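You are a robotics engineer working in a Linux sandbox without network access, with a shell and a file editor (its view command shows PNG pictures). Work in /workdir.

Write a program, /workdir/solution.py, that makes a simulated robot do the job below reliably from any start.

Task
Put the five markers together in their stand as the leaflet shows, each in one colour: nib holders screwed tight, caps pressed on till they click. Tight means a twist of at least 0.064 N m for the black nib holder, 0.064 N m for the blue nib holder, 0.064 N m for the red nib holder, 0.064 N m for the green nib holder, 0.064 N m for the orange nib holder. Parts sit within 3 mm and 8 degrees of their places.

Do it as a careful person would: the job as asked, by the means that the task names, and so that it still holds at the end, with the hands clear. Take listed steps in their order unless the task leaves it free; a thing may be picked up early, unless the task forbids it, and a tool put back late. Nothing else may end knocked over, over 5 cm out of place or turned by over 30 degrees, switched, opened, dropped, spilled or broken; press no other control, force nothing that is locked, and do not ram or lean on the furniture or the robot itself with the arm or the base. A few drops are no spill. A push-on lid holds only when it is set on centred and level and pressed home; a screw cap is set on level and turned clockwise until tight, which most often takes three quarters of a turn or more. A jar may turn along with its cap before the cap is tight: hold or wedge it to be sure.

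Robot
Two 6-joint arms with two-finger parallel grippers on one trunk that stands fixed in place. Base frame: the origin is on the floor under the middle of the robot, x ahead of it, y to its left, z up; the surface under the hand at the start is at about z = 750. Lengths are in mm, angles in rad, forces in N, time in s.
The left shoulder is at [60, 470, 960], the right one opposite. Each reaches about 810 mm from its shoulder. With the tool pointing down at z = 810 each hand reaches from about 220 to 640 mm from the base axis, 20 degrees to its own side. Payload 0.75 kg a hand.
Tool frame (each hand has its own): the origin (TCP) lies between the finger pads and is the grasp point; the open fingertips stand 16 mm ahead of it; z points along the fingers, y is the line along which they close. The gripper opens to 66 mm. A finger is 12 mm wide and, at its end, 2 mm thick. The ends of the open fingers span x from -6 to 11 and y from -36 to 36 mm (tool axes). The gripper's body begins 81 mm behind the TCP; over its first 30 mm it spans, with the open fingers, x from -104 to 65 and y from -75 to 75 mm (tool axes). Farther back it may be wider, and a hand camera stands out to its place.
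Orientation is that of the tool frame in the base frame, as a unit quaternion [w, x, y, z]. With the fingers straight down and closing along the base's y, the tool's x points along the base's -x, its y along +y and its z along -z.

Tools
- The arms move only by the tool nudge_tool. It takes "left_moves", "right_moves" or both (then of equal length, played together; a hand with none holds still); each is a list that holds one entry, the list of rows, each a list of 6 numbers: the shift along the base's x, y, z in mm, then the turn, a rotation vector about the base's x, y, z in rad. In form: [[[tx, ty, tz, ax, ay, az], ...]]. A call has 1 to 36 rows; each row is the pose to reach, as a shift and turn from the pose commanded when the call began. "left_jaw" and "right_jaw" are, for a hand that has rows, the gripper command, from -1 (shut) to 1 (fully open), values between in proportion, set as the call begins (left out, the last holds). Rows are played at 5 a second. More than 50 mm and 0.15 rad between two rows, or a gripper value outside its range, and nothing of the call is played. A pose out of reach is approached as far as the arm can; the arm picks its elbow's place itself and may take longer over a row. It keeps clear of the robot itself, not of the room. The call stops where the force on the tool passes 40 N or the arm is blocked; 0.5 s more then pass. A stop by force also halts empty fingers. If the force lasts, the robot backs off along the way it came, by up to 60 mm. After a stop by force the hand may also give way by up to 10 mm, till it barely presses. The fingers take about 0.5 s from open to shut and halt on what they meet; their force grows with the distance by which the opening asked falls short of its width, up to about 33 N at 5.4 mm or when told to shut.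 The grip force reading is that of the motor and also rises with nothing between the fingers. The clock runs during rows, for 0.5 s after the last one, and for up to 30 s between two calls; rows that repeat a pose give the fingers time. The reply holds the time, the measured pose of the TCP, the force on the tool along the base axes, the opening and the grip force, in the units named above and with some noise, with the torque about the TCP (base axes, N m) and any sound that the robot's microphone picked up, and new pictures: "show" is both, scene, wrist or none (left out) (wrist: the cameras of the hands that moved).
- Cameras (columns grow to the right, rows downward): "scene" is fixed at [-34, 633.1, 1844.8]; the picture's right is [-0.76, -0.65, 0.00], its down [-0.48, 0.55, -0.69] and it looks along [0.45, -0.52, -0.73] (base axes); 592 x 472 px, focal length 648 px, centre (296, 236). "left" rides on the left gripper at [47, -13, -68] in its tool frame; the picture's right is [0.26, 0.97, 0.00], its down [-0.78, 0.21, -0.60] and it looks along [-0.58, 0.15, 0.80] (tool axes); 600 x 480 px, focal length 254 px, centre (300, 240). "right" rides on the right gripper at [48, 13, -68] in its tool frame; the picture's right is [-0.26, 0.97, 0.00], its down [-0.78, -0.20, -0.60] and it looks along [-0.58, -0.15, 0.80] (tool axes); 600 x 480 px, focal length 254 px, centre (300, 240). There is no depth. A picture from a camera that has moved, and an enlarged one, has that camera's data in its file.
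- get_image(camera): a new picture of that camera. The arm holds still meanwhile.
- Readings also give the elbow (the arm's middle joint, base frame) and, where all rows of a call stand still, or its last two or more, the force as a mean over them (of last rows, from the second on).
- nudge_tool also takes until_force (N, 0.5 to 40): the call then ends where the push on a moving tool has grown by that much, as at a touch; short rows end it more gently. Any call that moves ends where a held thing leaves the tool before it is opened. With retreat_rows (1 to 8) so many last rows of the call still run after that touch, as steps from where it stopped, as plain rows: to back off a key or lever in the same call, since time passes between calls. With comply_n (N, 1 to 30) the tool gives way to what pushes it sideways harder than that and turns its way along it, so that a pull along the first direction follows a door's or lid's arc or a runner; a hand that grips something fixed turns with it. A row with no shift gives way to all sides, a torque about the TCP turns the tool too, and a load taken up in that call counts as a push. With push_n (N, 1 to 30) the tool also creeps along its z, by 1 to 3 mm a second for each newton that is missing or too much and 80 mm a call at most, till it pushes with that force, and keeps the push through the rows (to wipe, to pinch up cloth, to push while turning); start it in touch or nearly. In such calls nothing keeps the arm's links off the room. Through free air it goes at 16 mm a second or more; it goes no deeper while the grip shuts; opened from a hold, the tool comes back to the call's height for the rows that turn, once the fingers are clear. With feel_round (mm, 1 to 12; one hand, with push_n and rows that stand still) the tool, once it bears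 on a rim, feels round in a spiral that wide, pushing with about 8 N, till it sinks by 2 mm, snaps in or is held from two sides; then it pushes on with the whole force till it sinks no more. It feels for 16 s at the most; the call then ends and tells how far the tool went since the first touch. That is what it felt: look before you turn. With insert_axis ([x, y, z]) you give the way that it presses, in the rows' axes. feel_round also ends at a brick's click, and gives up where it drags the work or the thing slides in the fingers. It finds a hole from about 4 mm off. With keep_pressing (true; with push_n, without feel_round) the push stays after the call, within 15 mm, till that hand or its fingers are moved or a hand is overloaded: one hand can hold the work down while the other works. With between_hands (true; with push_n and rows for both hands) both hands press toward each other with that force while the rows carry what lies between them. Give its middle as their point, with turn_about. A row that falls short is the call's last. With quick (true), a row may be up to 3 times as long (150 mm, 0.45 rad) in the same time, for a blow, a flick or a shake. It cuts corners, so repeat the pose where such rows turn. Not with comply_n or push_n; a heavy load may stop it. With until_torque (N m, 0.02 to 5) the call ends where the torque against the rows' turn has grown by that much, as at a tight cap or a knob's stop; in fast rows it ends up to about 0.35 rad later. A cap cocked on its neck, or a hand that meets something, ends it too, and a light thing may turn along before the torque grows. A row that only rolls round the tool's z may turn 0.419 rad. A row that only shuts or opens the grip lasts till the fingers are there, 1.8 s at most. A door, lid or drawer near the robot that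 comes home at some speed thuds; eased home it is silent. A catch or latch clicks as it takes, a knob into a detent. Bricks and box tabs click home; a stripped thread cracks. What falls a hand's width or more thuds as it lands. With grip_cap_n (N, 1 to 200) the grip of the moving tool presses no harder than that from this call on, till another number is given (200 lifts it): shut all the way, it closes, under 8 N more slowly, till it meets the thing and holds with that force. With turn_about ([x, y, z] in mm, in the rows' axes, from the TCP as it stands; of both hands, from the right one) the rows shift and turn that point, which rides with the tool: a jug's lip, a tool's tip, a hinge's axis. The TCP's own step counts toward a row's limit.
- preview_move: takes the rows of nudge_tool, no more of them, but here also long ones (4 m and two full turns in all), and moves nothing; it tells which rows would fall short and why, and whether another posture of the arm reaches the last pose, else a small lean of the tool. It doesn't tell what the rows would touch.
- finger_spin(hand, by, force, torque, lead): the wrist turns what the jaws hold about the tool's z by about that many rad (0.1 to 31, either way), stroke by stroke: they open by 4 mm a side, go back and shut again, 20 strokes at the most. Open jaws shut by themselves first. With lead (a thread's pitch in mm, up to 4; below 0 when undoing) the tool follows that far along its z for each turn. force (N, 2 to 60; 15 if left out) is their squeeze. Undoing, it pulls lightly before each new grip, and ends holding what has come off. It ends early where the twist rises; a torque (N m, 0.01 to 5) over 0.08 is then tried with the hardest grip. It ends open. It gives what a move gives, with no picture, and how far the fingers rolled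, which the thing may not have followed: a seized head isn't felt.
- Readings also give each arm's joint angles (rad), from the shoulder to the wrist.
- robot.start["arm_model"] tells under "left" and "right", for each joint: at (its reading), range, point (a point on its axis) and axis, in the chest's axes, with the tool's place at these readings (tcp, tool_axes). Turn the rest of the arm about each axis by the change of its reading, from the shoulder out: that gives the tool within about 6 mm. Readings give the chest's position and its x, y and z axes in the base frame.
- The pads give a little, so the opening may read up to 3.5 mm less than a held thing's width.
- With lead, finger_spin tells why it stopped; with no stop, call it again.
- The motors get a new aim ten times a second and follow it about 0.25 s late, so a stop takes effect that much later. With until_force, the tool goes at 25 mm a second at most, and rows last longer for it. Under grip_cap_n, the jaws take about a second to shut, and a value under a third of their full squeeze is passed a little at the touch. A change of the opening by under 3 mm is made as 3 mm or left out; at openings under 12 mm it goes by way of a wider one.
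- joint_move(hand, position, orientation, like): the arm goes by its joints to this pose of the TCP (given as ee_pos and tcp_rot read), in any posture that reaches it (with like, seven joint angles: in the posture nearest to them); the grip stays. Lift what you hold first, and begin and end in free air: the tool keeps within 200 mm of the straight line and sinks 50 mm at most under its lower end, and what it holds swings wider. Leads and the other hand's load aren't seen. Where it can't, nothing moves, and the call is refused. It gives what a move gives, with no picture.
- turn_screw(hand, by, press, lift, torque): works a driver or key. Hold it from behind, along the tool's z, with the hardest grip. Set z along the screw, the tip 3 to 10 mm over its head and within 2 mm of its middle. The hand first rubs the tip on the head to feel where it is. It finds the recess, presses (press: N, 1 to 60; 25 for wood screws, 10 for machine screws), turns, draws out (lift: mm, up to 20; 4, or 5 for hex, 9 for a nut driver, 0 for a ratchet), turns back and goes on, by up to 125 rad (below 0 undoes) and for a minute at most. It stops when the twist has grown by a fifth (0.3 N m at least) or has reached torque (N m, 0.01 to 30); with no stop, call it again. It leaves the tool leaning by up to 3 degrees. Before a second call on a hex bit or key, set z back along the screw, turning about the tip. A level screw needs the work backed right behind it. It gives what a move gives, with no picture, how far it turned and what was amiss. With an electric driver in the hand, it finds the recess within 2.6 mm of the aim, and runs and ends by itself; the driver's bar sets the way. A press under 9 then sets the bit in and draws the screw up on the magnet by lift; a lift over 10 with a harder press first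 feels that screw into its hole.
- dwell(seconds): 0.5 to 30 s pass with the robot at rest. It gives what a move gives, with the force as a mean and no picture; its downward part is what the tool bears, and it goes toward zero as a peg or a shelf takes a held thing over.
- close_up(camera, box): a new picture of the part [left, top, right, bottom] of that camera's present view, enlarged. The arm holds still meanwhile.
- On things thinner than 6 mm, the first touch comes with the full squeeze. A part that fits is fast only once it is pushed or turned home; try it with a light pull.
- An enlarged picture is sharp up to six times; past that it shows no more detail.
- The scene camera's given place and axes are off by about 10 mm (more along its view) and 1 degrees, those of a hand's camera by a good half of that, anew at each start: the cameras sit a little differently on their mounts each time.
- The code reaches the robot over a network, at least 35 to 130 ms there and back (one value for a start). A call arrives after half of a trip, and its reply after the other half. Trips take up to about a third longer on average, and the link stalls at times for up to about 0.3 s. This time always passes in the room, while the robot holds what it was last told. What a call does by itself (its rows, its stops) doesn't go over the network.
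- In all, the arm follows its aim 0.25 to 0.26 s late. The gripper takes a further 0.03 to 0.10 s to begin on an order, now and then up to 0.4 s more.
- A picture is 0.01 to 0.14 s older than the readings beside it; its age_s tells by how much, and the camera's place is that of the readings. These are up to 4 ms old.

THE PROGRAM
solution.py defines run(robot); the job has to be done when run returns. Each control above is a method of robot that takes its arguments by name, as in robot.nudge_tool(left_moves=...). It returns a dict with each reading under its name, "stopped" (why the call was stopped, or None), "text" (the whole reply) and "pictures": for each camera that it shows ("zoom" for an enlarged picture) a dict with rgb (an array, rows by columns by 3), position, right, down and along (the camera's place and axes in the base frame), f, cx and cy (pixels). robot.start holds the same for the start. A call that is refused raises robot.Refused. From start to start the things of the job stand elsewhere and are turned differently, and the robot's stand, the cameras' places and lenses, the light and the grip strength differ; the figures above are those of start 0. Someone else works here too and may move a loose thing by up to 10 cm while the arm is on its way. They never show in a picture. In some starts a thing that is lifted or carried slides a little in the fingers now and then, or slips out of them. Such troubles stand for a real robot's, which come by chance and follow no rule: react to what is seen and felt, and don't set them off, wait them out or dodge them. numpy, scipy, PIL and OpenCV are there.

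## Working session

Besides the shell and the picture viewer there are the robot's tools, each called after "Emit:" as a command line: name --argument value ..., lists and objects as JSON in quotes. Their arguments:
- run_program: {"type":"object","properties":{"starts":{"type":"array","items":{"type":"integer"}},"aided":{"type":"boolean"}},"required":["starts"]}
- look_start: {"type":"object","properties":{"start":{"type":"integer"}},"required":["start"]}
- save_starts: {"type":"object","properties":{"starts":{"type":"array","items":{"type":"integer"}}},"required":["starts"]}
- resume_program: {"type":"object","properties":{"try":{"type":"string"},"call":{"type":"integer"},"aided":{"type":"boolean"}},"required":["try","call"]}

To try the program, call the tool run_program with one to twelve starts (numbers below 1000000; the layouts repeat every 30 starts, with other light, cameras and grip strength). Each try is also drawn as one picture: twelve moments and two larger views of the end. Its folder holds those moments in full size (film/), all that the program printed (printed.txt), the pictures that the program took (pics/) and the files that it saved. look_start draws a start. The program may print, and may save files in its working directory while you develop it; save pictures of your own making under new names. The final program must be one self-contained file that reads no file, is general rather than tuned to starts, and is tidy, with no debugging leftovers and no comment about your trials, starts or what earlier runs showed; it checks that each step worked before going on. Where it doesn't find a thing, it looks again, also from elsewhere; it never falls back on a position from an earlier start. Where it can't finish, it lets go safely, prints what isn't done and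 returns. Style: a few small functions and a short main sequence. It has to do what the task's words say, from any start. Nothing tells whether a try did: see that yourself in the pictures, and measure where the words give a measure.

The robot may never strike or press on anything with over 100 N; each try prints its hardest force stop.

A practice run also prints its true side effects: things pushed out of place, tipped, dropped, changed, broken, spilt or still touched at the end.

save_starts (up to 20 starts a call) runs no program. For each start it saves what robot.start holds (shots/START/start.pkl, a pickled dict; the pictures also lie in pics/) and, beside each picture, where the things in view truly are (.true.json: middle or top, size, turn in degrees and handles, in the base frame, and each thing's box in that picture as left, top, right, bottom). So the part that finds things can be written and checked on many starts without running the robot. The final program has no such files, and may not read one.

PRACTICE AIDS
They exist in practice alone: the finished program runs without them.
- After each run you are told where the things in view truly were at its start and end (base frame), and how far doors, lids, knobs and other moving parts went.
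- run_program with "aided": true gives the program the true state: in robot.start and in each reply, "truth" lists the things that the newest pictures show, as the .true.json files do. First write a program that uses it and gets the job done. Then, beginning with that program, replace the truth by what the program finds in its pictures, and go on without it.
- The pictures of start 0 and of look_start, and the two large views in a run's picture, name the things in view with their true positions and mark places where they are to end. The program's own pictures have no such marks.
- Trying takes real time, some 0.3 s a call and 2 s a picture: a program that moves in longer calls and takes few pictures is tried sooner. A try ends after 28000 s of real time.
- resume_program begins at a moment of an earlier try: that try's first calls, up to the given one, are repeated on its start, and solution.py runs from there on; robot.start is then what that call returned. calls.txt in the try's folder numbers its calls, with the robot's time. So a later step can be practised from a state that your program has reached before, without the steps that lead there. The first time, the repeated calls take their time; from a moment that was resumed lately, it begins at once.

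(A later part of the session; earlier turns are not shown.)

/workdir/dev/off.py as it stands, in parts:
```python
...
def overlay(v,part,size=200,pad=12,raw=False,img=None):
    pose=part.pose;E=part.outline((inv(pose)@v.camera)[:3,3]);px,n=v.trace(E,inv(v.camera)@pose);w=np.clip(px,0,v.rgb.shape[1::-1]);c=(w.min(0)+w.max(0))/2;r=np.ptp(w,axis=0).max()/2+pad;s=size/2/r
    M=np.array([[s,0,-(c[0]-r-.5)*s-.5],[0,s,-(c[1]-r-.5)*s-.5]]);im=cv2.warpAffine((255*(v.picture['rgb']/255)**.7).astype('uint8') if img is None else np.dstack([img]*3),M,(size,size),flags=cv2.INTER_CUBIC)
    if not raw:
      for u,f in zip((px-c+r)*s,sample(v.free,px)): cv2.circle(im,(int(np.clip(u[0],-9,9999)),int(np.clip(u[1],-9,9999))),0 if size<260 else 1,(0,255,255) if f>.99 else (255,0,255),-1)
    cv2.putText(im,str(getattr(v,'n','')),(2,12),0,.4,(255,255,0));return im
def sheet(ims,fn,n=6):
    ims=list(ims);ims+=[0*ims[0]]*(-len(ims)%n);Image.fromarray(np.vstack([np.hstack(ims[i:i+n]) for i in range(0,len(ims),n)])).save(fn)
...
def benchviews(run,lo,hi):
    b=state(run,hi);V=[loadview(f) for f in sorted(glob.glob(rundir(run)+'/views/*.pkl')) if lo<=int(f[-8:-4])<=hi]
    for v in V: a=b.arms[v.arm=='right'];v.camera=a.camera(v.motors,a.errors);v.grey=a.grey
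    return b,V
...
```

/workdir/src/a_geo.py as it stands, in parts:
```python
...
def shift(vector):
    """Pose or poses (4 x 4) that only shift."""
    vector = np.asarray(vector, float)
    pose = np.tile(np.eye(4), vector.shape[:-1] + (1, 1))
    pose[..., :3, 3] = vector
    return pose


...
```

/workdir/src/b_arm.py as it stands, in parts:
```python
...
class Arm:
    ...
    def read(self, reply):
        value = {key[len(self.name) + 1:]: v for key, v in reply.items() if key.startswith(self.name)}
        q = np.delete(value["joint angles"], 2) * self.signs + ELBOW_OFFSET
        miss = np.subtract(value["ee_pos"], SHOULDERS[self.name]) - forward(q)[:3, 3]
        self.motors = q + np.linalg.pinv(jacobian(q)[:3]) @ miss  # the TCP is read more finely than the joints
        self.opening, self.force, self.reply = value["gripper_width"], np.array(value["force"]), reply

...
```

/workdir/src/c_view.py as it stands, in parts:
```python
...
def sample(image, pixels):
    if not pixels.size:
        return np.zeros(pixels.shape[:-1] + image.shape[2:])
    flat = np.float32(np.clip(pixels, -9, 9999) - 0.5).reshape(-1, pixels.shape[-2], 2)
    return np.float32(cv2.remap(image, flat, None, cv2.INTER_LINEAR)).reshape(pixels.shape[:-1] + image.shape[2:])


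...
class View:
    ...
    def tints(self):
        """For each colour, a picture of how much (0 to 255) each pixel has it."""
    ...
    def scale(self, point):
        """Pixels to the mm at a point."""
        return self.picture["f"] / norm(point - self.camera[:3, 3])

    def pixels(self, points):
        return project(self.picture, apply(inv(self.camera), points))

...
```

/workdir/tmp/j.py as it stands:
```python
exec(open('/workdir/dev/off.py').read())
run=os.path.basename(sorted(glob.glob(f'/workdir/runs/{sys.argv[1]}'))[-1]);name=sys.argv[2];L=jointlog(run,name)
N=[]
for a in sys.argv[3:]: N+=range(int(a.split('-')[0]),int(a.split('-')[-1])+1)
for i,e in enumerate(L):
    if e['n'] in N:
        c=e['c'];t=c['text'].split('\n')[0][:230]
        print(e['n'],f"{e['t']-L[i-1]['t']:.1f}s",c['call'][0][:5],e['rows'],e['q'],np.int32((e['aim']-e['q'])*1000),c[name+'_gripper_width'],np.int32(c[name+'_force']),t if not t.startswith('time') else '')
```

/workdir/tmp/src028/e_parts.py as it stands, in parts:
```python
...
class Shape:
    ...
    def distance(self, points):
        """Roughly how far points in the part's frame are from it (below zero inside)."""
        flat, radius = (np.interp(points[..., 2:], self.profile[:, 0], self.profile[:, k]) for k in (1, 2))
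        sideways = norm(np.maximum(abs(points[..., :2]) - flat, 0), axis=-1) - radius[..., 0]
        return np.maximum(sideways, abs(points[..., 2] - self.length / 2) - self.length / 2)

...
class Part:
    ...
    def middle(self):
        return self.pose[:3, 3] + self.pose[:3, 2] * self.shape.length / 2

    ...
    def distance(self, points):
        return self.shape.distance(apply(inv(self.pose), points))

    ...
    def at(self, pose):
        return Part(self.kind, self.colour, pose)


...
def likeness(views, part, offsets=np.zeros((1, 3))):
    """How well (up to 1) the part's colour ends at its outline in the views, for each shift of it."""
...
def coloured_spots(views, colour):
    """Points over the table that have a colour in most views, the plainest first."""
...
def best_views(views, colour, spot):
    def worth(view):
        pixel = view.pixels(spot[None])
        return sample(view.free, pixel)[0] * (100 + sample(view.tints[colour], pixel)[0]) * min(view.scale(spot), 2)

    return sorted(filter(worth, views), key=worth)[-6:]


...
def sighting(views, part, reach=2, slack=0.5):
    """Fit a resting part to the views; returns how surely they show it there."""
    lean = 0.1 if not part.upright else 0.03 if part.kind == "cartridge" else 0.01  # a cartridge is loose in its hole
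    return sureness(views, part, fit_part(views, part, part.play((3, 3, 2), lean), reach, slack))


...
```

```bash
cd /workdir && ./sm 028 130
```

```text
#### 028_start123
[137] == red nib holder 
[167] ! aside False [-241.4 -240. 0. ]
[1725] == END t 3018 wall 3680 cpu 146
#### 028_start150
[490] == blue cartridge 
[494] ! TROUBLE it is not where it was
[497] ! search blue cartridge
[518] ! found [-108.8 260.1 4.5]
[1526] == END t 2890 wall 3352 cpu 140
#### 028_start159
[510] == green cartridge 
[531] ! slid True [-2.9 4.2 -5.9 1.9 1. -0.1]
[1525] == END t 2926 wall 3452 cpu 160
#### 028_start193
[1463] == END t 2612 wall 3250 cpu 141
#### 028_start244
[1502] == END t 2740 wall 3230 cpu 122
#### 028_start287
[1495] == END t 2664 wall 3157 cpu 125
#### 028_start45
[175] ! missing [black cartridge]
[175] ! search black cartridge
[282] ! found [46.1 260.3 4.1]
[282] == red barrel 
[296] ! DEV UNLOAD
[397] == green barrel 
[444] ! DEV DROP green barrel [-196.8 33.6 63. ] axis[-0.1 -0.6 0.8]
[446] ! TROUBLE dev drop
[455] ! search green barrel
[492] ! found [-263.9 24.1 9.3] axis[-0.2 -1. 0. ]
[492] ! FAILED green barrel
[701] == black cartridge 
[717] ! REACH row 13 (row 13: joint 4 at its end (1 is at the shoulder); short by 6.0 mm and 0.03 rad)
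[717] ! TROUBLE a pose was out of reach
[941] == blue nib holder 
[971] lower 3 [2.8 1.7 9.4] [0.4 -1.8 0.6] ! BLOCKED [9.8 11.4 10. ]
[971] ! TROUBLE it did not go in
[977] ! REACH row 22 (row 22: joint 4 at its end (1 is at the shoulder); short by 12.0 mm and 0.12 rad)
[977] ! TROUBLE a pose was out of reach
[985] ! stand [-0.2 0.2 0. 0. 0. -0. ]
[1086] == black nib holder 
[1129] lower 5 [6.7 0.6 14.7] [-0.8 1.2 2.2] ! BLOCKED [-11. 14.2 29.9]
[1129] ! TROUBLE the fingers did not get round it
[1132] ! search black nib holder
[1167] ! found [-175.9 1.5 17.8] axis[-0. 0.9 -0.3]
[1443] == blue cap 
[1458] ! DEV UNLOAD
[1648] == green barrel 
[1648] ! FAILED green barrel
[1649] == END t 3065 wall 3404 cpu 167
#### 028_start62
[1493] == orange cap 
[1526] lower 4 [2.1 3.8 13.4] [1.3 -0.4 -0.5] ! BLOCKED [7.3 4.3 16.4]
[1526] ! TROUBLE it did not go in
[1534] ! stand [-2.3 -0.8 0. 0. 0. -0.7]
[1567] == END t 2931 wall 3616 cpu 150
#### 028_start93
[146] == red nib holder 
[177] ! aside False [-242.4 -240. 0. ]
[1728] == END t 3120 wall 3786 cpu 170
#### 028_start95
[173] == blue barrel 
[205] lower 6 [1.4 -1.9 1.9] [-1.4 -0.2 1.2] ! BLOCKED [9.2 -5.3 14.8]
[205] ! TROUBLE it did not go in
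[214] ! stand [-0.3 -0.3 0. 0. 0. 0. ]
[221] ! slid False [8. 1.3 -1.1 0.8 -7.4 0.9]
[226] ! stand [0.1 -0.1 0. 0. 0. 0.1]
[1570] == END t 2881 wall 3476 cpu 121
```

```bash
cd /workdir && cat lg; ./lg 028_start45 | awk -F'[][]' '($2>=700&&$2<=735)||($2>=941&&$2<=1010)||($2>=1086&&$2<=1135)' | cut -c1-200; python tmp/j.py 028_start45 left 708-719 | cut -c1-220
```

```text
#!/bin/bash
d=$(ls -d /workdir/runs/${1}* | tail -1); sed -E 's/  +/ /g; s/([0-9]\.[0-9]{2})[0-9]+/\1/g; s/\[ /[/g' $d/log.txt
[701] #116 height_over_place 0.71 like 0.77 [0.2 0.1 -0. 0.1 -0.1 -1.1] [-0.2 0.4 0.3] [-1.2 -0.5 1.2]
[701] #117 height_over_place 0.70 like -0.03 [0.1 0.1 -0.5 -0.2 -0. -0. ]
[701] #118 height_over_place 0.29 like 0.06 [-0. 0.2 0.4 -0.2 0.1 -0. ]
[701] #119 height_over_place 0.40 like 0.01 [0.4 0.4 -0. -0. -0.2 -0. ]
[701] gap blue cartridge -0.48
[701] == black cartridge t 1346 wall 1402 cpu 114
[701] grasp left tilt 30 at 80.0 q [-0.2 0.9 1.1 -0.6 1. 1.6] cost [0.7] [46.1 260.3 4.1]
[704] #120 sighting 0.79 like 0.56 [2.4 -1.3 -0.4 -0.2 -0.1 0. ]
[704] #121 sighting 0.77 like 0.57 [0.7 -1.1 -0.6 -0.6 -0.3 0. ]
[704] #122 sighting 0.81 like 0.57 [0.4 -1.1 -0. -0.7 -0.2 0. ]
[707] #123 sighting 0.79 like 0.65 [0.5 -1.7 -0.1 -1.1 -0.3 0. ]
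[707] #124 sighting 0.79 like 0.65 [0.5 -1.7 -0.1 -1.1 -0.3 0. ]
[707] #125 sighting 0.84 like 0.62 [0.2 -0.9 0.1 -0.7 -0.1 -0. ]
[713] lower 5 [0.6 0.4 0.9] [-0. 0.2 0.4] 
[717] ! REACH row 13 (row 13: joint 4 at its end (1 is at the shoulder); short by 6.0 mm and 0.03 rad)
[717] ! TROUBLE a pose was out of reach
[720] stop final [0. 116. 38.] q [-0.5 0.8 1.1 -0.5 0.8 1. ] cost [0.5] open 10.2
[726] #126 fit_mouth 0.73 like 0.56 [0.3 0.1 -0. 0. -0.1 -0.8] [0.1 -0.1 1.1] [-1.9 -0.5 1.1]
[726] #127 fitted 0.79 like 0.78 [-1.7 2.6 1.4 1.3 1.1 -0. ]
[732] lower 5 [0.4 0.5 -0.1] [-0. -0. 0.1] 
[733] lower 1 [0.4 0.6 0.7] [0. -0. 0.2] 
[941] #158 height_over_place 0.77 like 0.57 [0.7 0.6 0. 0.5 -0.7 1.3] [-0.9 -0.4 0.3] [-0.1 -1.3 0. ]
[941] #159 height_over_place 0.84 like 0.78 [0.3 0.2 -0.3 -0.4 0.4 -0. ]
[941] #160 height_over_place 0.36 like 0.34 [0.4 0.2 -1.3 -0.5 0.3 -0. ]
[941] #161 height_over_place 0.25 like 0.20 [0.6 0.3 -1.2 0. -0.4 -0. ]
[941] gap red nib holder -0.25
[941] == blue nib holder t 1759 wall 1871 cpu 126
[941] grasp right tilt 45 at 21.0 q [0.4 1.2 1. 1. 0.6 -1.5] cost [1.4] [96.9 -132.3 -0.4]
[944] #162 sighting 0.86 like 0.79 [-0.5 0.7 0.9 -0. -0.2 0. ]
[944] #163 sighting 0.83 like 0.79 [-0.4 -1.2 0.9 -0.1 -0.1 0. ]
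[944] #164 sighting 0.89 like 0.79 [0. -0. 0. -0. -0.1 0. ]
[947] #165 sighting 0.88 like 0.84 [0. -0.1 0.1 0. -0.1 0. ]
[947] #166 sighting 0.88 like 0.84 [0. -0.1 0.1 0. -0.1 0. ]
[947] #167 sighting 0.82 like 0.77 [-0. -0.1 0.1 -0. -0. -0. ]
[954] lower 6 [0.9 0.1 -0.5] [0. -0.2 -0.2] 
[956] stop final [0. 58. 96.] q [0.8 1.1 0.8 0.2 0.5 -0.2] cost [2.] open 21.3
[962] #168 fit_mouth 0.61 like 0.82 [0.4 -0.1 -0. -0.1 -0.3 0.7] [-1. -0.5 0.6] [-0.3 0.3 0. ]
[962] #169 fitted 0.87 like 0.71 [-1.2 -0.5 0.8 0.5 0.9 -0. ]
[967] lower 4 [0.5 -0.6 -0.1] [-0.3 0.2 -0.2] 
[968] lower 1 [0.3 -0.1 0.1] [-0.4 0.2 -0.2] 
[971] lower 3 [2.8 1.7 9.4] [0.4 -1.8 0.6] ! BLOCKED [9.8 11.4 10. ]
[971] ! TROUBLE it did not go in
[977] ! REACH row 22 (row 22: joint 4 at its end (1 is at the shoulder); short by 12.0 mm and 0.12 rad)
[977] ! TROUBLE a pose was out of reach
[985] spot 0.73
[985] ! stand [-0.2 0.2 0. 0. 0. -0. ]
[985] stop final [-0.2 58.2 96. ] q [1. 1.2 0.7 -0.6 0.7 0.9] cost [2.4] open 21.0
[992] #170 fit_mouth 0.68 like 0.63 [-0. -0.1 -0. -0.2 0.2 1.1] [-0.9 -0.2 0.5] [-0.1 -0.1 0.4]
[992] #171 fitted 0.89 like 0.72 [-0.4 -0.9 0.1 -0.6 0.1 -0. ]
[996] lower 3 [0.1 -0.5 0.9] [-0.3 0.4 -0.4] 
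[998] lower 2 [-0. -0.5 0.8] [-0.3 0.5 -0.5] 
[1001] lower 3 [-0.3 -0.3 -1.2] [-0.3 0.4 -0.6] 
[1004] stroke left tilt 30 deg 97.5 cost 1.2
[1008] #172 sighting 0.90 like 0.74 [0.7 0.5 1.7 0. 0. -0. ]
[1008] #173 sighting 0.88 like 0.74 [-2.2 -0.5 1.6 0. 0. -0. ]
[1008] #174 sighting 0.90 like 0.74 [-0. 0. 0.1 0. -0. -0. ]
[1086] #178 height_over_place 0.72 like 0.53 [0.5 -0.2 0. -0.3 -0.5 -0.5] [-0.6 -0.1 -0.1] [-0.3 0. -0.6]
[1086] #179 height_over_place 0.74 like 0.80 [-0.2 -0. -0.6 0.4 0.4 0. ]
[1086] #180 height_over_place 0.31 like 0.32 [-0.3 -0. -0.4 0.5 0.5 0. ]
[1086] #181 height_over_place 0.29 like 0.17 [-0.4 -0.1 -1. -0.1 0.9 -0. ]
[1086] gap blue nib holder -0.55
[1086] == black nib holder t 2062 wall 2250 cpu 133
[1086] grasp right tilt -110 at 12.0 q [0.4 1. 1.2 0.4 0.8 1.7] cost [1.7] [17.6 -210.2 11. ] axis[-0. 1. -0.]
[1090] #182 sighting 0.74 like 0.39 [0.4 -0. -0.4 0.9 0. 0.3]
[1090] #183 sighting 0.28 like 0.17 [0.7 -2.4 -4.2 7.2 0.6 1. ]
[1090] #184 sighting 0.74 like 0.39 [0.4 -0. -0.4 0.9 0. 0.3]
[1090] #185 sighting 0.89 like 0.39 [-0.4 -1.1 -7.4 19.6 0.8 0.3]
[1090] #186 sighting 0.77 like 0.39 [-0. 0. -0.3 0.4 0. -0. ]
[1093] #187 sighting 0.80 like 0.41 [-0. -0. 0.3 -0.4 -0. -0.1]
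[1093] #188 sighting 0.73 like 0.42 [0.1 -4.6 -7. 16.5 0.7 0.1]
[1093] #189 sighting 0.80 like 0.41 [-0. -0. 0.3 -0.4 -0. -0.1]
[1093] #190 sighting 0.80 like 0.41 [0.2 -0. -6.6 18.1 0.7 -0. ]
[1093] #191 sighting 0.76 like 0.35 [-0.1 0. 0. -0.1 -0. -0.1]
[1099] lower 5 [0.7 1.4 0.1] [-0.1 0.3 0.4] 
[1101] stop RELAY [-173.9 -4. 11.6] axis[0. 1. 0.] q [1. 1. 1.2 0.3 0.7 2.3] cost [1.1] open 21.0
[1107] #192 fitted 0.78 like 0.26 [-0.4 0.4 1.8 -0.6 0. 0.5]
[1113] lower 5 [0.1 -0.8 0.7] [-0.3 0.1 -0. ] 
[1116] grasp left tilt 55 at 20.0 q [-0.9 0.9 1.5 -1. 0.4 -1.5] cost [1.5] [-173.9 -4. 11.6] axis[0. 1. 0.]
[1120] #193 sighting 0.45 like 0.41 [-1.5 2.5 2.6 -4.7 0. -0. ]
[1120] #194 sighting 0.78 like 0.54 [-1.3 0.1 -0.9 0.7 0.3 0.8]
[1120] #195 sighting 0.37 like 0.39 [0.4 -0.2 2.2 -3.5 0. -0.5]
[1120] #196 sighting 0.76 like 0.54 [0.7 -0.9 -0.8 0.7 0.3 0.8]
[1120] #197 sighting 0.77 like 0.54 [-0. -0. 0. 0. 0. 0.]
[1123] #198 sighting 0.80 like 0.62 [-0.1 0.1 0. -0. -0. -0. ]
[1123] #199 sighting 0.43 like 0.40 [-0.8 2.6 3.6 -7.1 -0.1 -1.2]
[1123] #200 sighting 0.75 like 0.62 [-0.1 -0.9 -0. 0. 0. 0. ]
[1123] #201 sighting 0.77 like 0.62 [-0.2 1.9 8. -18. -0.3 -0. ]
[1123] #202 sighting 0.85 like 0.60 [-0.1 0.1 0.2 -0.1 0. 0. ]
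[1129] lower 5 [6.7 0.6 14.7] [-0.8 1.2 2.2] ! BLOCKED [-11. 14.2 29.9]
[1129] ! TROUBLE the fingers did not get round it
[1132] ! search black nib holder
708 1.3s nudge 3 [-0.22  0.89  1.11 -0.61  1.06  1.58] [ -1  -4  16   0 -29   2] 25.5 [2 0 4] 
709 0.7s nudge 1 [-0.21  0.89  1.13 -0.62  1.05  1.59] [ -2  -2  10   0 -28   4] 25.5 [3 0 3] 
710 0.8s nudge 1 [-0.21  0.89  1.13 -0.62  1.04  1.59] [ -2  -3  12   0 -30   5] 25.5 [1 0 5] 
711 0.8s nudge 1 [-0.21  0.9   1.13 -0.62  1.04  1.6 ] [ -2  -3  13  -1 -31   4] 25.5 [1 0 4] 
712 0.8s nudge 1 [-0.21  0.9   1.13 -0.62  1.03  1.6 ] [ -3  -3  13   0 -31   5] 25.5 [3 0 4] 
713 0.8s nudge 1 [-0.21  0.91  1.13 -0.63  1.03  1.61] [ -3  -4  14  -1 -31   4] 25.5 [2 0 5] 
714 1.1s nudge 3 [-0.21  0.91  1.14 -0.63  1.02  1.61] [ -4 -17   9   1 -30   0] 10.2 [6 0 0] 
715 2.2s nudge 8 [-0.21  0.85  1.09 -0.6   1.11  1.54] [ -4 -24  12   6 -31   0] 10.2 [-4  1 -2] 
716 4.5s nudge 19 [-0.62  0.61  1.47  1.28  0.85 -0.52] [ -7 -14  -1  33  11 -35] 10.2 [11 -9 -3] 
717 3.2s nudge 18 [-1.02  0.51  1.86  3.06  0.57 -2.53] [0 0 0 0 0 0] 10.2 [  5 -10  -7] 
718 1.1s dwell 0 [-1.02  0.51  1.86  3.06  0.57 -2.53] [ 0  0 -1 -1  0  0] 10.2 [ 5 -9 -7] 
719 1.2s nudge 3 [-1.02  0.51  1.86  3.06  0.56 -2.53] [ 0  0 -1 -1  0  0] 10.2 [ 4 -9 -5] 
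```

```bash
cd /workdir && ./lg 028_start62 | awk -F'[][]' '($2>=1493)' | cut -c1-200;  ./lg 028_start95 | awk -F'[][]' '($2>=173&&$2<=245)' | cut -c1-200; grep -a cand runs/028_start45/log.txt | grep -a "black cart" | cut -c1-150
```

```text
[1493] #300 height_over_place 0.84 like 0.40 [0.1 -0.2 -0. -0. -0.2 -0.5] [0.1 0.9 0.6] [-0. 0.8 1. ]
[1493] #301 height_over_place 0.79 like 0.61 [-0.1 -0.2 0.1 -0.1 0. -0. ]
[1493] #302 height_over_place 0.43 like 0.44 [-0.1 -0.2 -0.7 0.2 -0.1 0. ]
[1493] #303 height_over_place 0.40 like 0.38 [-0.1 -0.2 -0.7 0.2 -0.1 0. ]
[1493] gap black cap 0.05
[1493] == orange cap t 2802 wall 3458 cpu 145
[1493] grasp right tilt 30 at 28.0 q [0.4 0.6 2. -0.8 0.8 2.3] cost [0.7] [-131.7 -423.1 -0.9]
[1497] #304 sighting 0.92 like 0.83 [-1. 1.8 -0.1 0.4 0.5 -0. ]
[1497] #305 sighting 0.90 like 0.83 [0. -0.2 -0.1 0.3 0.4 -0. ]
[1497] #306 sighting 0.92 like 0.83 [-0. -0. -0. 0. 0. -0.]
[1500] #307 sighting 0.93 like 0.91 [0.1 -0.1 -0.1 0. 0. -0. ]
[1500] #308 sighting 0.93 like 0.91 [0.1 -0.1 -0.1 0. 0. -0. ]
[1500] #309 sighting 0.93 like 0.83 [0.1 -0.1 0. 0. -0. -0. ]
[1507] lower 6 [1.2 0.3 -0.4] [0.2 -0. 0.1] 
[1509] stop final [0. -116. 118.] q [0.5 0.9 1. 0.5 1.1 -1.3] cost [0.5] open 19.8
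[1515] #310 fit_mouth 0.56 like 0.29 [-0.3 0.1 -0. 0.2 0.3 0. ] [-0.7 -0.3 0. ] [1.9 0.7 1.6]
[1515] #311 fitted 0.60 like 0.51 [-1.8 0.1 0.3 0.2 1. -0. ]
[1515] #312 fitted 0.48 like 0.38 [-1. 0.7 0.9 -1.4 0.2 0.1]
[1515] #313 fitted 0.49 like 0.50 [-1.8 3.3 -0.1 6.3 1. -0.4]
[1515] #314 fitted 0.26 like 0.39 [-1.5 -1.7 -0.3 -1.3 0.8 0.3]
[1515] #315 fitted 0.34 like 0.49 [-1.7 1. 1.7 -0.8 1.3 -0.3]
[1515] #316 fitted 0.42 like 0.43 [-1.3 3.8 0.7 2.1 0.1 -0.1]
[1515] #317 fitted 0.34 like 0.53 [-1.1 1.1 2.3 -1.7 -0.4 0. ]
[1515] #318 fitted 0.30 like 0.12 [-2.4 1.1 0.1 -0.3 1.8 -0.2]
[1515] #319 fitted 0.24 like 0.34 [-0.9 0.9 0.3 1.4 -0.2 -0.1]
[1515] #320 fitted 0.22 like 0.11 [-1.8 -0.9 2.9 -2.1 0.4 -0. ]
[1515] #321 fitted 0.34 like 0.40 [-1.1 3.5 -1.7 0.9 2.6 -0.1]
[1515] #322 fitted 0.33 like 0.35 [-0.9 0.5 -0.3 -1.4 2.5 0.3]
[1515] #323 fitted 0.31 like 0.40 [-1.6 -1.1 -3.1 -1.8 1.2 -0.1]
[1515] #324 fitted 0.29 like 0.44 [-1.2 -1.9 -2.9 -2.9 2.4 0.7]
[1515] #325 fitted 0.39 like 0.43 [-1.8 1.1 -3.4 2.3 2.8 -0.9]
[1515] #326 fitted 0.38 like 0.34 [-1.4 3.1 -0.3 0.2 -0.6 0. ]
[1515] #327 fitted 0.30 like 0.31 [-1.6 1.4 0.2 -2. 0.1 0.1]
[1515] #328 fitted 0.21 like 0.15 [-2.7 1.6 1. -1.3 1.7 -0.2]
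[1515] #329 fitted 0.24 like 0.24 [-2.9 0.6 0.2 0.8 1.5 0.3]
[1515] #330 fitted 0.19 like 0.14 [-1.9 2.7 0.9 1.4 -0.8 0.2]
[1515] #331 fitted 0.31 like 0.32 [-1.7 2.7 -0.1 -0.7 -0.3 0. ]
[1515] #332 fitted 0.24 like 0.30 [-3.1 1.3 0.9 -3.3 2.8 0.4]
[1515] #333 fitted 0.25 like 0.28 [-1. 3.1 -2. 0.7 -1.8 0.2]
[1515] #334 fitted 0.20 like 0.25 [-3.4 1.7 0.3 -0.7 1.8 0.4]
[1515] #335 fitted 0.22 like 0.22 [-0.8 2.5 -0.7 1.5 -2.4 0.6]
[1515] #336 fitted 0.16 like 0.23 [-0.8 -0.3 -1.1 1.3 -1.4 0.4]
[1521] lower 5 [-0.4 0.3 -0.6] [-0.3 0.3 -0.3] 
[1522] lower 1 [0.1 0.6 0. ] [-0.3 0.3 -0.1] 
[1526] lower 4 [2.1 3.8 13.4] [1.3 -0.4 -0.5] ! BLOCKED [7.3 4.3 16.4]
[1526] ! TROUBLE it did not go in
[1534] spot 0.64
[1534] ! stand [-2.3 -0.8 0. 0. 0. -0.7]
[1534] stop final [-3.8 -116.8 118. ] q [0.8 0.7 1.2 -0.4 0.8 0.8] cost [0.7] open 19.8
[1540] #337 fit_mouth 0.79 like 0.48 [0.5 0.1 -0. 0.2 -0.9 0. ] [0.4 0. 0.9] [-0.8 -0.1 0.2]
[1540] #338 fitted 0.67 like 0.82 [3.6 -0.4 0.8 0.5 -4.7 0.1]
[1540] #339 fitted 0.53 like 0.81 [-0.1 -0.1 -0.5 0.3 -0. 0. ]
[1545] lower 4 [0.4 -0.5 -1.4] [-0.6 0.4 -0.1] 
[1546] lower 1 [0.7 0. 0.6] [-0.5 0.4 -0.1] 
[1550] lower 4 [-0.7 1.1 -0.2] [-0.4 0.4 0.2] 
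[1556] heard snap
[1556] press 5 [2.4 1. -2.3 1.3 -2.1 0.2] [4. 5.1 18.2] True
[1566] #340 height_over_place 0.78 like 0.63 [0.5 -0.1 -0. -0.1 -0.6 0.5] [-0.6 -0.6 1.8] [-0.2 0.3 0.3]
[1566] #341 height_over_place 0.53 like 0.67 [-0.1 -0.2 0.5 -0.2 0.2 -0. ]
[1566] #342 height_over_place 0.41 like 0.44 [-0.1 -0.2 -1.5 -0.2 0.2 -0. ]
[1566] #343 height_over_place 0.28 like 0.37 [0.1 -0.3 0.8 -0.6 -0.3 -0. ]
[1566] gap orange cap 0.51
[1567] == END t 2931 wall 3616 cpu 150
[173] #9 height_over_place 0.91 [0. -0. 0. -0. -0. 0.1] [0.1 0.3 -0.2] [0.7 0.5 -0.8]
[173] #10 height_over_place 0.61 like 0.79 [0.3 0. -0.2 -0. -0.1 0.4]
[173] #11 height_over_place 0.40 like 0.35 [0.1 -0.1 -0.1 -0. -0.1 1.1]
[173] #12 height_over_place 0.34 like 0.21 [0.3 0.1 -0.3 0.1 -0.3 0.9]
[173] gap red barrel -0.15
[173] == blue barrel t 414 wall 502 cpu 42
[173] grasp left tilt 30 at 66.0 q [-0.1 1.1 0.8 -0.6 1.2 1.7] cost [0.8] [99.1 340.2 4.8]
[176] #13 sighting 0.74 like 0.69 [1.5 -1.9 -0.4 0.2 0.1 -0. ]
[176] #14 sighting 0.74 like 0.69 [-0.5 0.1 -0.5 0.2 0.1 0.2]
[176] #15 sighting 0.76 like 0.69 [0.1 -0. -0.1 0.1 -0. -0.2]
[179] #16 sighting 0.84 like 0.74 [0.4 0. 0.5 -0.1 -0.2 0.7]
[179] #17 sighting 0.84 like 0.74 [0.4 0. 0.5 -0.1 -0.2 0.7]
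[179] #18 sighting 0.77 like 0.67 [0.3 -0.1 0.2 0. -0.1 -0.1]
[185] lower 5 [-1.1 -0.2 -0.9] [-0. 0.8 0.3] 
[187] stop final [0. 58. 10.] q [-0.6 1.1 0.9 -0.5 1. 1.2] cost [0.7] open 21.1
[193] #19 fit_mouth 0.89 [0. -0. 0. -0. -0. -0.1] [0. 0.8 0.6] [-0.4 -0.1 -0.4]
[193] #20 fitted 0.75 like 0.71 [1. 1.5 0.7 0.3 -0.9 -0.9]
[199] lower 5 [0.1 0.5 0.4] [0.1 0.3 0.4] 
[205] lower 6 [1.4 -1.9 1.9] [-1.4 -0.2 1.2] ! BLOCKED [9.2 -5.3 14.8]
[205] ! TROUBLE it did not go in
[214] ! stand [-0.3 -0.3 0. 0. 0. 0. ]
[214] stop final [-0.3 57.7 10. ] q [-0.9 1. 0.9 0.5 0.9 -1.2] cost [0.9] open 21.2
[221] #21 fit_mouth 0.88 [0. 0. -0. 0. -0. -0.2] [-0.2 -0.1 -0.3] [-0.5 0.2 -0.1]
[221] #22 fitted 0.73 like 0.64 [8. 0.9 -1. 0.9 -7.4 0.8]
[221] ! slid False [8. 1.3 -1.1 0.8 -7.4 0.9]
[226] ! stand [0.1 -0.1 0. 0. 0. 0.1]
[226] stop final [-0. 57.9 10. ] q [-0.8 1.1 0.8 0.3 1. -1. ] cost [1.] open 21.2
[233] #23 fit_mouth 0.90 [0. -0. 0. -0. -0.1 -0.3] [0.2 -0.2 -0.1] [-0.1 -0.1 -0.7]
[233] #24 fitted 0.66 like 0.71 [0.2 -0.3 0.4 -0.1 -0.2 0.7]
[239] lower 5 [0.7 -0.5 0.5] [-0.1 0.3 0.4] 
[240] lower 1 [-0.4 0.4 0.3] [0.2 0.4 0.2] 
[244] lower 4 [0.3 -0.4 -0.5] [0.1 0.2 0.4] 
[127] cand black cartridge 4s 0.36 [-28.7 -44.8  31.2] axis[-0.  1.  0.]
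[127] cand black cartridge 3s 0.39 [-29.3 113.9  31.7] axis[ 0. -1. -0.]
[201] cand black cartridge 2s 0.54 [ 52.7 270.6   1.4]
[272] cand black cartridge 2s 0.51 [ 47.9 259.4   3.8]
```

```bash
cd /workdir && grep -a cand runs/02[678]_start45/log.txt | grep -a "black" | cut -c1-170; ./lg 028_start45 | awk -F'[][]' '($2>=127&&$2<=282)' | cut -c1-160 | grep -v "cand [a-z]* \(barrel\|nib\|cap\)"; cat sv sg; cat dev/off.py
```

```text
runs/026_start45/log.txt:[126] cand black barrel 10s 0.56 [-119.2   39.5   -0.7]
runs/026_start45/log.txt:[126] cand black cartridge 3s 0.39 [-29.   71.1  32.1] axis[-0. -1.  0.]
runs/026_start45/log.txt:[126] cand black nib holder 4s 0.56 [  18.3 -209.8   10.3] axis[-0.  1.  0.]
runs/026_start45/log.txt:[126] cand black cap 0s 0.67 [ 100.  -339.4    7.8]
runs/026_start45/log.txt:[126] cand black cartridge 2s 0.40 [-29.4 114.4  32.6] axis[-0. -1.  0.]
runs/026_start45/log.txt:[155] cand black nib holder 3s 0.56 [  18.3 -209.8   10.3] axis[-0.  1.  0.]
runs/026_start45/log.txt:[651] cand black cartridge 2s 0.50 [ 50.4 264.3   3.3]
runs/027_start45/log.txt:[127] cand black barrel 11s 0.56 [-119.1   39.5   -0.8]
runs/027_start45/log.txt:[127] cand black cartridge 3s 0.36 [-28.6  25.1  31.2] axis[-0. -1.  0.]
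runs/027_start45/log.txt:[127] cand black nib holder 4s 0.56 [  18.3 -209.8   10.3] axis[-0.  1.  0.]
runs/027_start45/log.txt:[127] cand black cap 0s 0.68 [  99.6 -340.5    7.4]
runs/027_start45/log.txt:[127] cand black cartridge 3s 0.42 [-29.3 114.5  32.4] axis[-0. -1.  0.]
runs/027_start45/log.txt:[157] cand black nib holder 4s 0.56 [  18.3 -209.8   10.3] axis[-0.  1.  0.]
runs/027_start45/log.txt:[752] cand black cartridge 2s 0.60 [ 49.5 262.3   4.1]
runs/028_start45/log.txt:[127] cand black barrel 11s 0.57 [-119.2   39.5   -0.8]
runs/028_start45/log.txt:[127] cand black cartridge 4s 0.36 [-28.7 -44.8  31.2] axis[-0.  1.  0.]
runs/028_start45/log.txt:[127] cand black nib holder 4s 0.56 [  18.1 -209.6   10.5] axis[-0.  1.  0.]
runs/028_start45/log.txt:[127] cand black cap 0s 0.62 [  99.1 -340.1    7.5]
runs/028_start45/log.txt:[127] cand black cartridge 3s 0.39 [-29.3 113.9  31.7] axis[ 0. -1. -0.]
runs/028_start45/log.txt:[156] cand black nib holder 3s 0.56 [  18.1 -209.6   10.5] axis[-0.  1.  0.]
runs/028_start45/log.txt:[201] cand black cartridge 2s 0.54 [ 52.7 270.6   1.4]
runs/028_start45/log.txt:[272] cand black cartridge 2s 0.51 [ 47.9 259.4   3.8]
runs/028_start45/log.txt:[1157] cand black nib holder 3s 0.58 [-176.     1.5   16.1] axis[-0.   1.  -0.3]
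[127] cand black cartridge 4s 0.36 [-28.7 -44.8 31.2] axis[-0. 1. 0.]
[127] cand blue cartridge 4s 0.60 [-109.1 259.5 4.1]
[127] cand red cartridge 0s 0.67 [98.7 259.7 3.9]
[127] cand green cartridge 3s 0.57 [-6.5 259.3 3.9]
[127] cand orange cartridge 0s 0.60 [-58.2 260.4 3.8]
[127] cand black cartridge 3s 0.39 [-29.3 113.9 31.7] axis[0. -1. -0.]
[138] #1 sighting 0.34 like 0.29 [-1.3 2.3 2.9 -0.2 -0. -0.1]
[138] #2 sighting 0.37 like 0.27 [-1.3 -0.9 2.9 -0.1 -0. -0.1]
[147] #3 sighting 0.33 like 0.26 [0.6 -0.4 0.5 -0.3 0. -0.2]
[147] #4 sighting 0.35 like 0.29 [0.9 -0.5 -0.1 -0.4 0. -0.2]
[156] #5 sighting 0.34 like 0.26 [-1.1 1.6 3.3 -0.1 0. -0. ]
[156] #6 sighting 0.35 like 0.26 [-1.2 1.8 3.3 -0.1 0. -0. ]
[166] #7 sighting 0.74 like 0.41 [-0.6 -0.5 0.4 -0.9 -0. -0.7]
[166] #8 sighting 0.27 like 0.06 [0.1 -3. -2. 4.3 0.4 0.5]
[166] #9 sighting 0.33 like 0.25 [0.1 -1.3 -0.8 -4.6 -0.2 -1.7]
[175] #10 sighting 0.54 like 0.80 [-0.4 -0.5 0.7 1.6 -0. 0.2]
[175] #11 sighting 0.61 like 0.82 [-0.1 0.1 -0.3 1.7 -0. 0.5]
[175] sockets [116, 58, 0, -58, -116] tray [(array([-5.6, 299.9]), array([129.3, 75.6, 25. ]))]
[175] ! missing [black cartridge]
[175] ! search black cartridge
[201] cand black cartridge 2s 0.54 [52.7 270.6 1.4]
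[211] #12 sighting 0.32 like 0.07 [-3. 1. 3.1 -1.5 0.8 0. ]
[211] #13 sighting 0.25 like 0.17 [-2.2 2.1 2.8 0.1 0.5 0. ]
[220] #14 sighting 0.19 like 0.11 [-1.3 -0.5 -0.5 0.2 0.2 0. ]
[220] #15 sighting 0.22 like 0.16 [-2.8 -3.4 1.5 2.6 -1.3 -0. ]
[229] #16 sighting 0.11 like -0.05 [-0.3 0.6 0.9 -0.1 -0.1 -0. ]
[229] #17 sighting 0.13 like -0.05 [-1. -2.5 -0.6 0.3 -0.1 -0. ]
[272] cand black cartridge 2s 0.51 [47.9 259.4 3.8]
[282] #18 sighting 0.90 like 0.68 [-1.7 0.9 0.3 0.3 0.8 -0. ]
[282] #19 sighting 0.38 like 0.38 [-0.7 0.4 3.1 0. 1. -0. ]
[282] ! found [46.1 260.3 4.1]
[282] == red barrel t 631 wall 737 cpu 85
[282] grasp left tilt 45 at 65.0 q [-0.6 0.4 2.3 2.2 0.5 -2.6] cost [1.2] [-109.8 340.3 4.9]
#!/usr/bin/env python
exec(open('/workdir/dev/off.py').read())
d=sorted(glob.glob(f'/workdir/runs/{sys.argv[1]}*'))[-1];n=int(sys.argv[2]);w=int(sys.argv[3]);N=[]
for a in sys.argv[4:]: N+=range(int(a.split('-')[0]),int(a.split('-')[-1])+1)
ims=[]
for f in sorted(glob.glob(d+'/views/*.pkl')):
    if N and int(f[-8:-4]) not in N: continue
    v=loadview(f);im=cv2.resize((255*(v.picture['rgb']/255)**.8).astype('uint8'),(w,w*4//5),interpolation=cv2.INTER_AREA);cv2.putText(im,f"{v.n} {v.arm[0]} f{v.picture['f']:.0f} {v.rgb.shape[1]}",(2,12),0,.4,(255,255,0));ims.append(im)
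sheet(ims,'/workdir/tmp/m.png',n)
#!/usr/bin/env python
exec(open('/workdir/dev/off.py').read())
ims=[]
for a in sys.argv[4:]:
    s,k=a.split(':');f,V=loadfit(f'{sys.argv[1]}_start{s}',k)
    for v,c in zip(V,f['after']):
        v.camera=c;v.n=f"{a} {v.n} {f['r']:.2f}"
        ims.append(overlay(v,Part(f['kind'],f['colour'],f['p1']) if f['kind'] else Stand(f['p1']),int(sys.argv[3]),40))
sheet(ims,'/workdir/tmp/m.png',int(sys.argv[2]))
import glob,pickle,json,sys,time,os
from PIL import Image
for f in sorted(glob.glob('/workdir/src/*.py')): exec(compile(open(f).read(),f,'exec'))
np.set_printoptions(suppress=True,linewidth=200,precision=2)
def loadpic(f):
    j=json.load(open(f[:-4]+'.json')); j['rgb']=np.array(Image.open(f).convert('RGB')); return j
class Fake:
    def __init__(s,start): s.start=start
    def get_image(s,camera): return {'pictures':{camera:s.pic}}
def overlay(v,part,size=200,pad=12,raw=False,img=None):
    pose=part.pose;E=part.outline((inv(pose)@v.camera)[:3,3]);px,n=v.trace(E,inv(v.camera)@pose);w=np.clip(px,0,v.rgb.shape[1::-1]);c=(w.min(0)+w.max(0))/2;r=np.ptp(w,axis=0).max()/2+pad;s=size/2/r
    M=np.array([[s,0,-(c[0]-r-.5)*s-.5],[0,s,-(c[1]-r-.5)*s-.5]]);im=cv2.warpAffine((255*(v.picture['rgb']/255)**.7).astype('uint8') if img is None else np.dstack([img]*3),M,(size,size),flags=cv2.INTER_CUBIC)
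    if not raw:
      for u,f in zip((px-c+r)*s,sample(v.free,px)): cv2.circle(im,(int(np.clip(u[0],-9,9999)),int(np.clip(u[1],-9,9999))),0 if size<260 else 1,(0,255,255) if f>.99 else (255,0,255),-1)
    cv2.putText(im,str(getattr(v,'n','')),(2,12),0,.4,(255,255,0));return im
def sheet(ims,fn,n=6):
    ims=list(ims);ims+=[0*ims[0]]*(-len(ims)%n);Image.fromarray(np.vstack([np.hstack(ims[i:i+n]) for i in range(0,len(ims),n)])).save(fn)
def truth0(s):
    T={}
    for c in ('scene','left','right'):
        for t in json.load(open(f'/workdir/shots/{s%30}/pics/000_{c}.true.json'))['things']: T[t['name'].replace('ink ','').replace('marker ','')]=t
    return T
def calls(run):
    L=[];f=open(glob.glob(f'/workdir/runs/{run}')[0]+'/calls.pkl','rb')
    while 1:
        try: L.append(pickle.load(f))
        except EOFError: return L
def loadview(f):
    d=pickle.load(open(f,'rb'));d['picture']['rgb']=cv2.imdecode(d['picture']['rgb'],1);v=View(d['picture'],d['camera'],d['motors'],d.get('grey',np.full(3,128.)))
    v.free=np.unpackbits(d['free'])[:v.free.size].reshape(v.free.shape);v.tool=d['tool'];v.opening=d['opening'];v.arm=d['arm'];v.n=int(f[-8:-4]);return v
def loadviews(run): return [loadview(f) for f in sorted(glob.glob(f'/workdir/runs/{run}/views/*.pkl'))]
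def P6(T): return np.r_[T[:3,3],Rotation.from_matrix(T[:3,:3]).as_euler('ZYX',degrees=True)[::-1]]
def D6(a,b): return step_between(a,b)/np.repeat([1,DEG],3)
def plot(x,y,c=None,w=520,h=160,title=''):
    im=np.full((h,w,3),255,'uint8');x=np.array(x,float);y=np.array(y,float)
    fx=lambda v:int(40+(v-x.min())/(np.ptp(x)+1e-9)*(w-50));fy=lambda v:int(h-15-(v-y.min())/(np.ptp(y)+1e-9)*(h-25))
    def ticks(v):
        s=10**np.floor(np.log10(np.ptp(v)+1e-9));s=s*(.2 if np.ptp(v)/s<1.5 else .5 if np.ptp(v)/s<3.5 else 1);return np.arange(np.ceil(v.min()/s),v.max()/s)*s
    for t in ticks(y): cv2.line(im,(40,fy(t)),(w,fy(t)),(215,)*3);cv2.putText(im,f'{t:.4g}',(0,fy(t)+3),0,.35,(0,0,0))
    for t in ticks(x): cv2.line(im,(fx(t),0),(fx(t),h-12),(215,)*3);cv2.putText(im,f'{t:.4g}',(fx(t)-8,h-2),0,.35,(0,0,0))
    for i in range(len(x)): cv2.circle(im,(fx(x[i]),fy(y[i])),2,[(0,0,0),(230,0,0),(0,160,0),(230,140,0),(0,0,255)][int(c[i]) if c is not None else 0],-1)
    cv2.putText(im,title,(45,10),0,.4,(0,0,0));return im
def surveyviews(run):
    V=loadviews(run);C=pickle.load(open(f'/workdir/runs/{run}/cams.pkl','rb'));V=[v for v in V if v.n in C]
    for v in V: v.camera=C[v.n]
    for h in ('left','right'):
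        W=[v for v in V if v.arm==h];g=table_colour(W[:8])
        for v in W: v.grey=g
    return V
def origin(s): return np.array([565 if s%30==3 else 515,{0:-100,1:-100,6:-100,16:-100,4:-50,10:-50,7:50,12:50,14:100}.get(s%30,0),750.])
def truepart(s,name):
    t=truth0(s)[name];c,k=name.split(' ',1);P=shift(np.array(t['centre'])-origin(s))@turn(Z,t['yaw']*DEG)
    if t['tilt']>20: P=P@turn(X,-t['tilt']*DEG)
    return Part(k,c,P@shift(-Z*SHAPES[k].length/2))
def jointlog(run,name):
    "per call: n, time, motors, cartesian-accumulated aim (from first reading), joint torques, lead aim"
    C=calls(run);a=Arm.__new__(Arm);a.name=name;a.side=1 if name=='left' else -1;a.signs=np.array([-a.side,1,1,-a.side,1,-a.side]);out=[];cmd=None
    for c in C:
        if name+'_ee_pos' not in c: continue
        a.read(c)
        if cmd is None: cmd=forward(a.motors)
        rows=c['call'][1].get(name+'_moves');pre=cmd
        if rows: pre=moved(cmd,np.array(rows[0][max(-2,-len(rows[0]))]));cmd=moved(cmd,np.array(rows[0][-1]))
        if c.get('stopped') and name in c['stopped']: cmd=forward(a.motors)
        if name+' hand out of reach' in c['text']: cmd=forward(a.motors)
        tau=jacobian(a.motors).T@np.r_[c[name+'_force'],np.array(c[name+'_moment'])*1000]
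        out.append(dict(n=c['n'],t=c['time'],q=a.motors,aim=backward(cmd),lead=backward(pre),tau=tau,rows=len(rows[0]) if rows else 0,c=c))
    return out

def rundir(p): return sorted(glob.glob(f'/workdir/runs/{p}'))[-1]
def state(run,n=None):
    N=sorted(int(os.path.basename(f)[:-4]) for f in glob.glob(rundir(run)+'/states/*'));n=max([m for m in N if m<=(n or 0)] or N[:1])
    d=pickle.load(open(rundir(run)+f'/states/{n}.pkl','rb'));b=Bench.__new__(Bench);b.__dict__.update(d['extra']);b.parts=[];b.all=[];b.arms=[]
    for p in d['parts']:
        q=Part(p['kind'],p['colour'],p['pose']);q.__dict__.update(p);b.all.append(q)
        if p['known']: b.parts.append(q)
    for s in d['arms']:
        a=Arm.__new__(Arm);a.__dict__.update(s);a.load=None if s['load'] is None else b.all[s['load']];b.arms.append(a)
    return b
def benchviews(run,lo,hi):
    b=state(run,hi);V=[loadview(f) for f in sorted(glob.glob(rundir(run)+'/views/*.pkl')) if lo<=int(f[-8:-4])<=hi]
    for v in V: a=b.arms[v.arm=='right'];v.camera=a.camera(v.motors,a.errors);v.grey=a.grey
    return b,V
def loadfit(run,k):
    d=rundir(run);f=pickle.load(open(f'{d}/fits/{int(k):04d}.pkl','rb'));V=[]
    for n,c,fr in zip(f['n'],f['before'],f['free']):
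        v=loadview(f'{d}/views/{n:04d}.pkl');v.camera=c;v.free=cv2.imdecode(fr,0);V.append(v)
    return f,V
```

```bash
cd /workdir && cat > tmp/k1.py <<'EOF'
exec(open('/workdir/dev/off.py').read())
b,V=benchviews('028_start45',0,127)
p=Part('cartridge','black',shift((46.5,260,4.5)))
W=best_views(V,'black',np.array([46.5,260,44]))
print([v.n for v in W],likeness(W,p),sighting(W,p.at(p.pose)))
S=coloured_spots(tuple(V),'black');S2=[s for s in S if not any(q.distance(s[None])<6 for q in b.parts if str(q)!='black cartridge')]
print(len(S),[(i,s) for i,s in enumerate(S2) if norm(s[:2]-(46.5,260))<25])
print(np.array(S2)[:60].round().tolist())
A=[v for v in V if sample(v.free,v.pixels(p.middle[None]))[0]>0]
print([(v.n,round(float(likeness([v],p)[0]),2),round(float(v.scale(p.middle)),2)) for v in A])
sheet([overlay(v,p,200,25,raw=True) for v in A[:18]]+[overlay(v,p,200,25,raw=True,img=v.tints['black']) for v in A[:18]],'tmp/m.png',6)
EOF
python tmp/k1.py
```

```text
[26, 62, 71, 74, 65, 86] [0.54] 0.5872575548096007
100 [(68, array([ 48, 260,  62])), (72, array([ 48, 260,  30])), (85, array([ 48, 260,  44]))]
[[4, -60, 30], [4, 0, 30], [-32, -16, 30], [-32, -40, 30], [-340, 12, 16], [4, 60, 30], [-32, 32, 30], [-32, 8, 30], [-340, 80, 16], [28, 216, 16], [-32, 84, 30], [-32, -32, 16], [32, 220, 6], [4, 116, 30], [4, -120, 30], [-32, -84, 16], [-340, -308, 6], [-340, 256, 16], [-32, 80, 16], [-28, -32, 6], [-28, -76, 6], [-36, 36, 6], [-32, 32, 16], [-340, 284, 16], [-36, 40, 44], [-340, -164, 16], [-340, 224, 16], [-28, -136, 6], [-340, 292, 6], [192, 68, 44], [-340, -100, 16], [-332, -300, 16], [-340, -16, 6], [-32, 128, 16], [-340, -328, 16], [-340, -444, 16], [-32, 80, 6], [-340, -416, 16], [-340, -352, 16], [-340, -388, 16], [-40, 84, 44], [-340, -104, 6], [-28, 140,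 6], [-340, 20, 6], [-40, -44, 44], [-36, -20, 44], [-340, -148, 6], [-340, 204, 6], [-340, 168, 16], [-4, 0, 44], [-40, -68, 44], [-340, 144, 6], [-28, -128, 16], [-340, -488, 16], [-340, 248, 6], [180, 16, 44], [-340, 444, 6], [-4, 56, 44], [180, -28, 44], [-4, 112, 44]]
[(4, 0.29, 0.68), (23, 0.56, 0.64), (26, 0.51, 0.79), (33, 0.48, 0.63), (40, 0.28, 0.53), (43, 0.28, 0.54), (46, 0.19, 0.57), (56, 0.51, 0.76), (59, 0.03, 0.84), (62, 0.31, 0.97), (65, 0.19, 0.85), (68, 0.47, 0.71), (71, 0.38, 0.8), (74, 0.54, 0.81), (77, 0.04, 1.01), (80, 0.44, 0.51), (86, 0.44, 1.18), (89, 0.48, 0.55), (96, 0.04, 0.33), (117, 0.1, 0.38), (121, 0.0, 0.29)]
```

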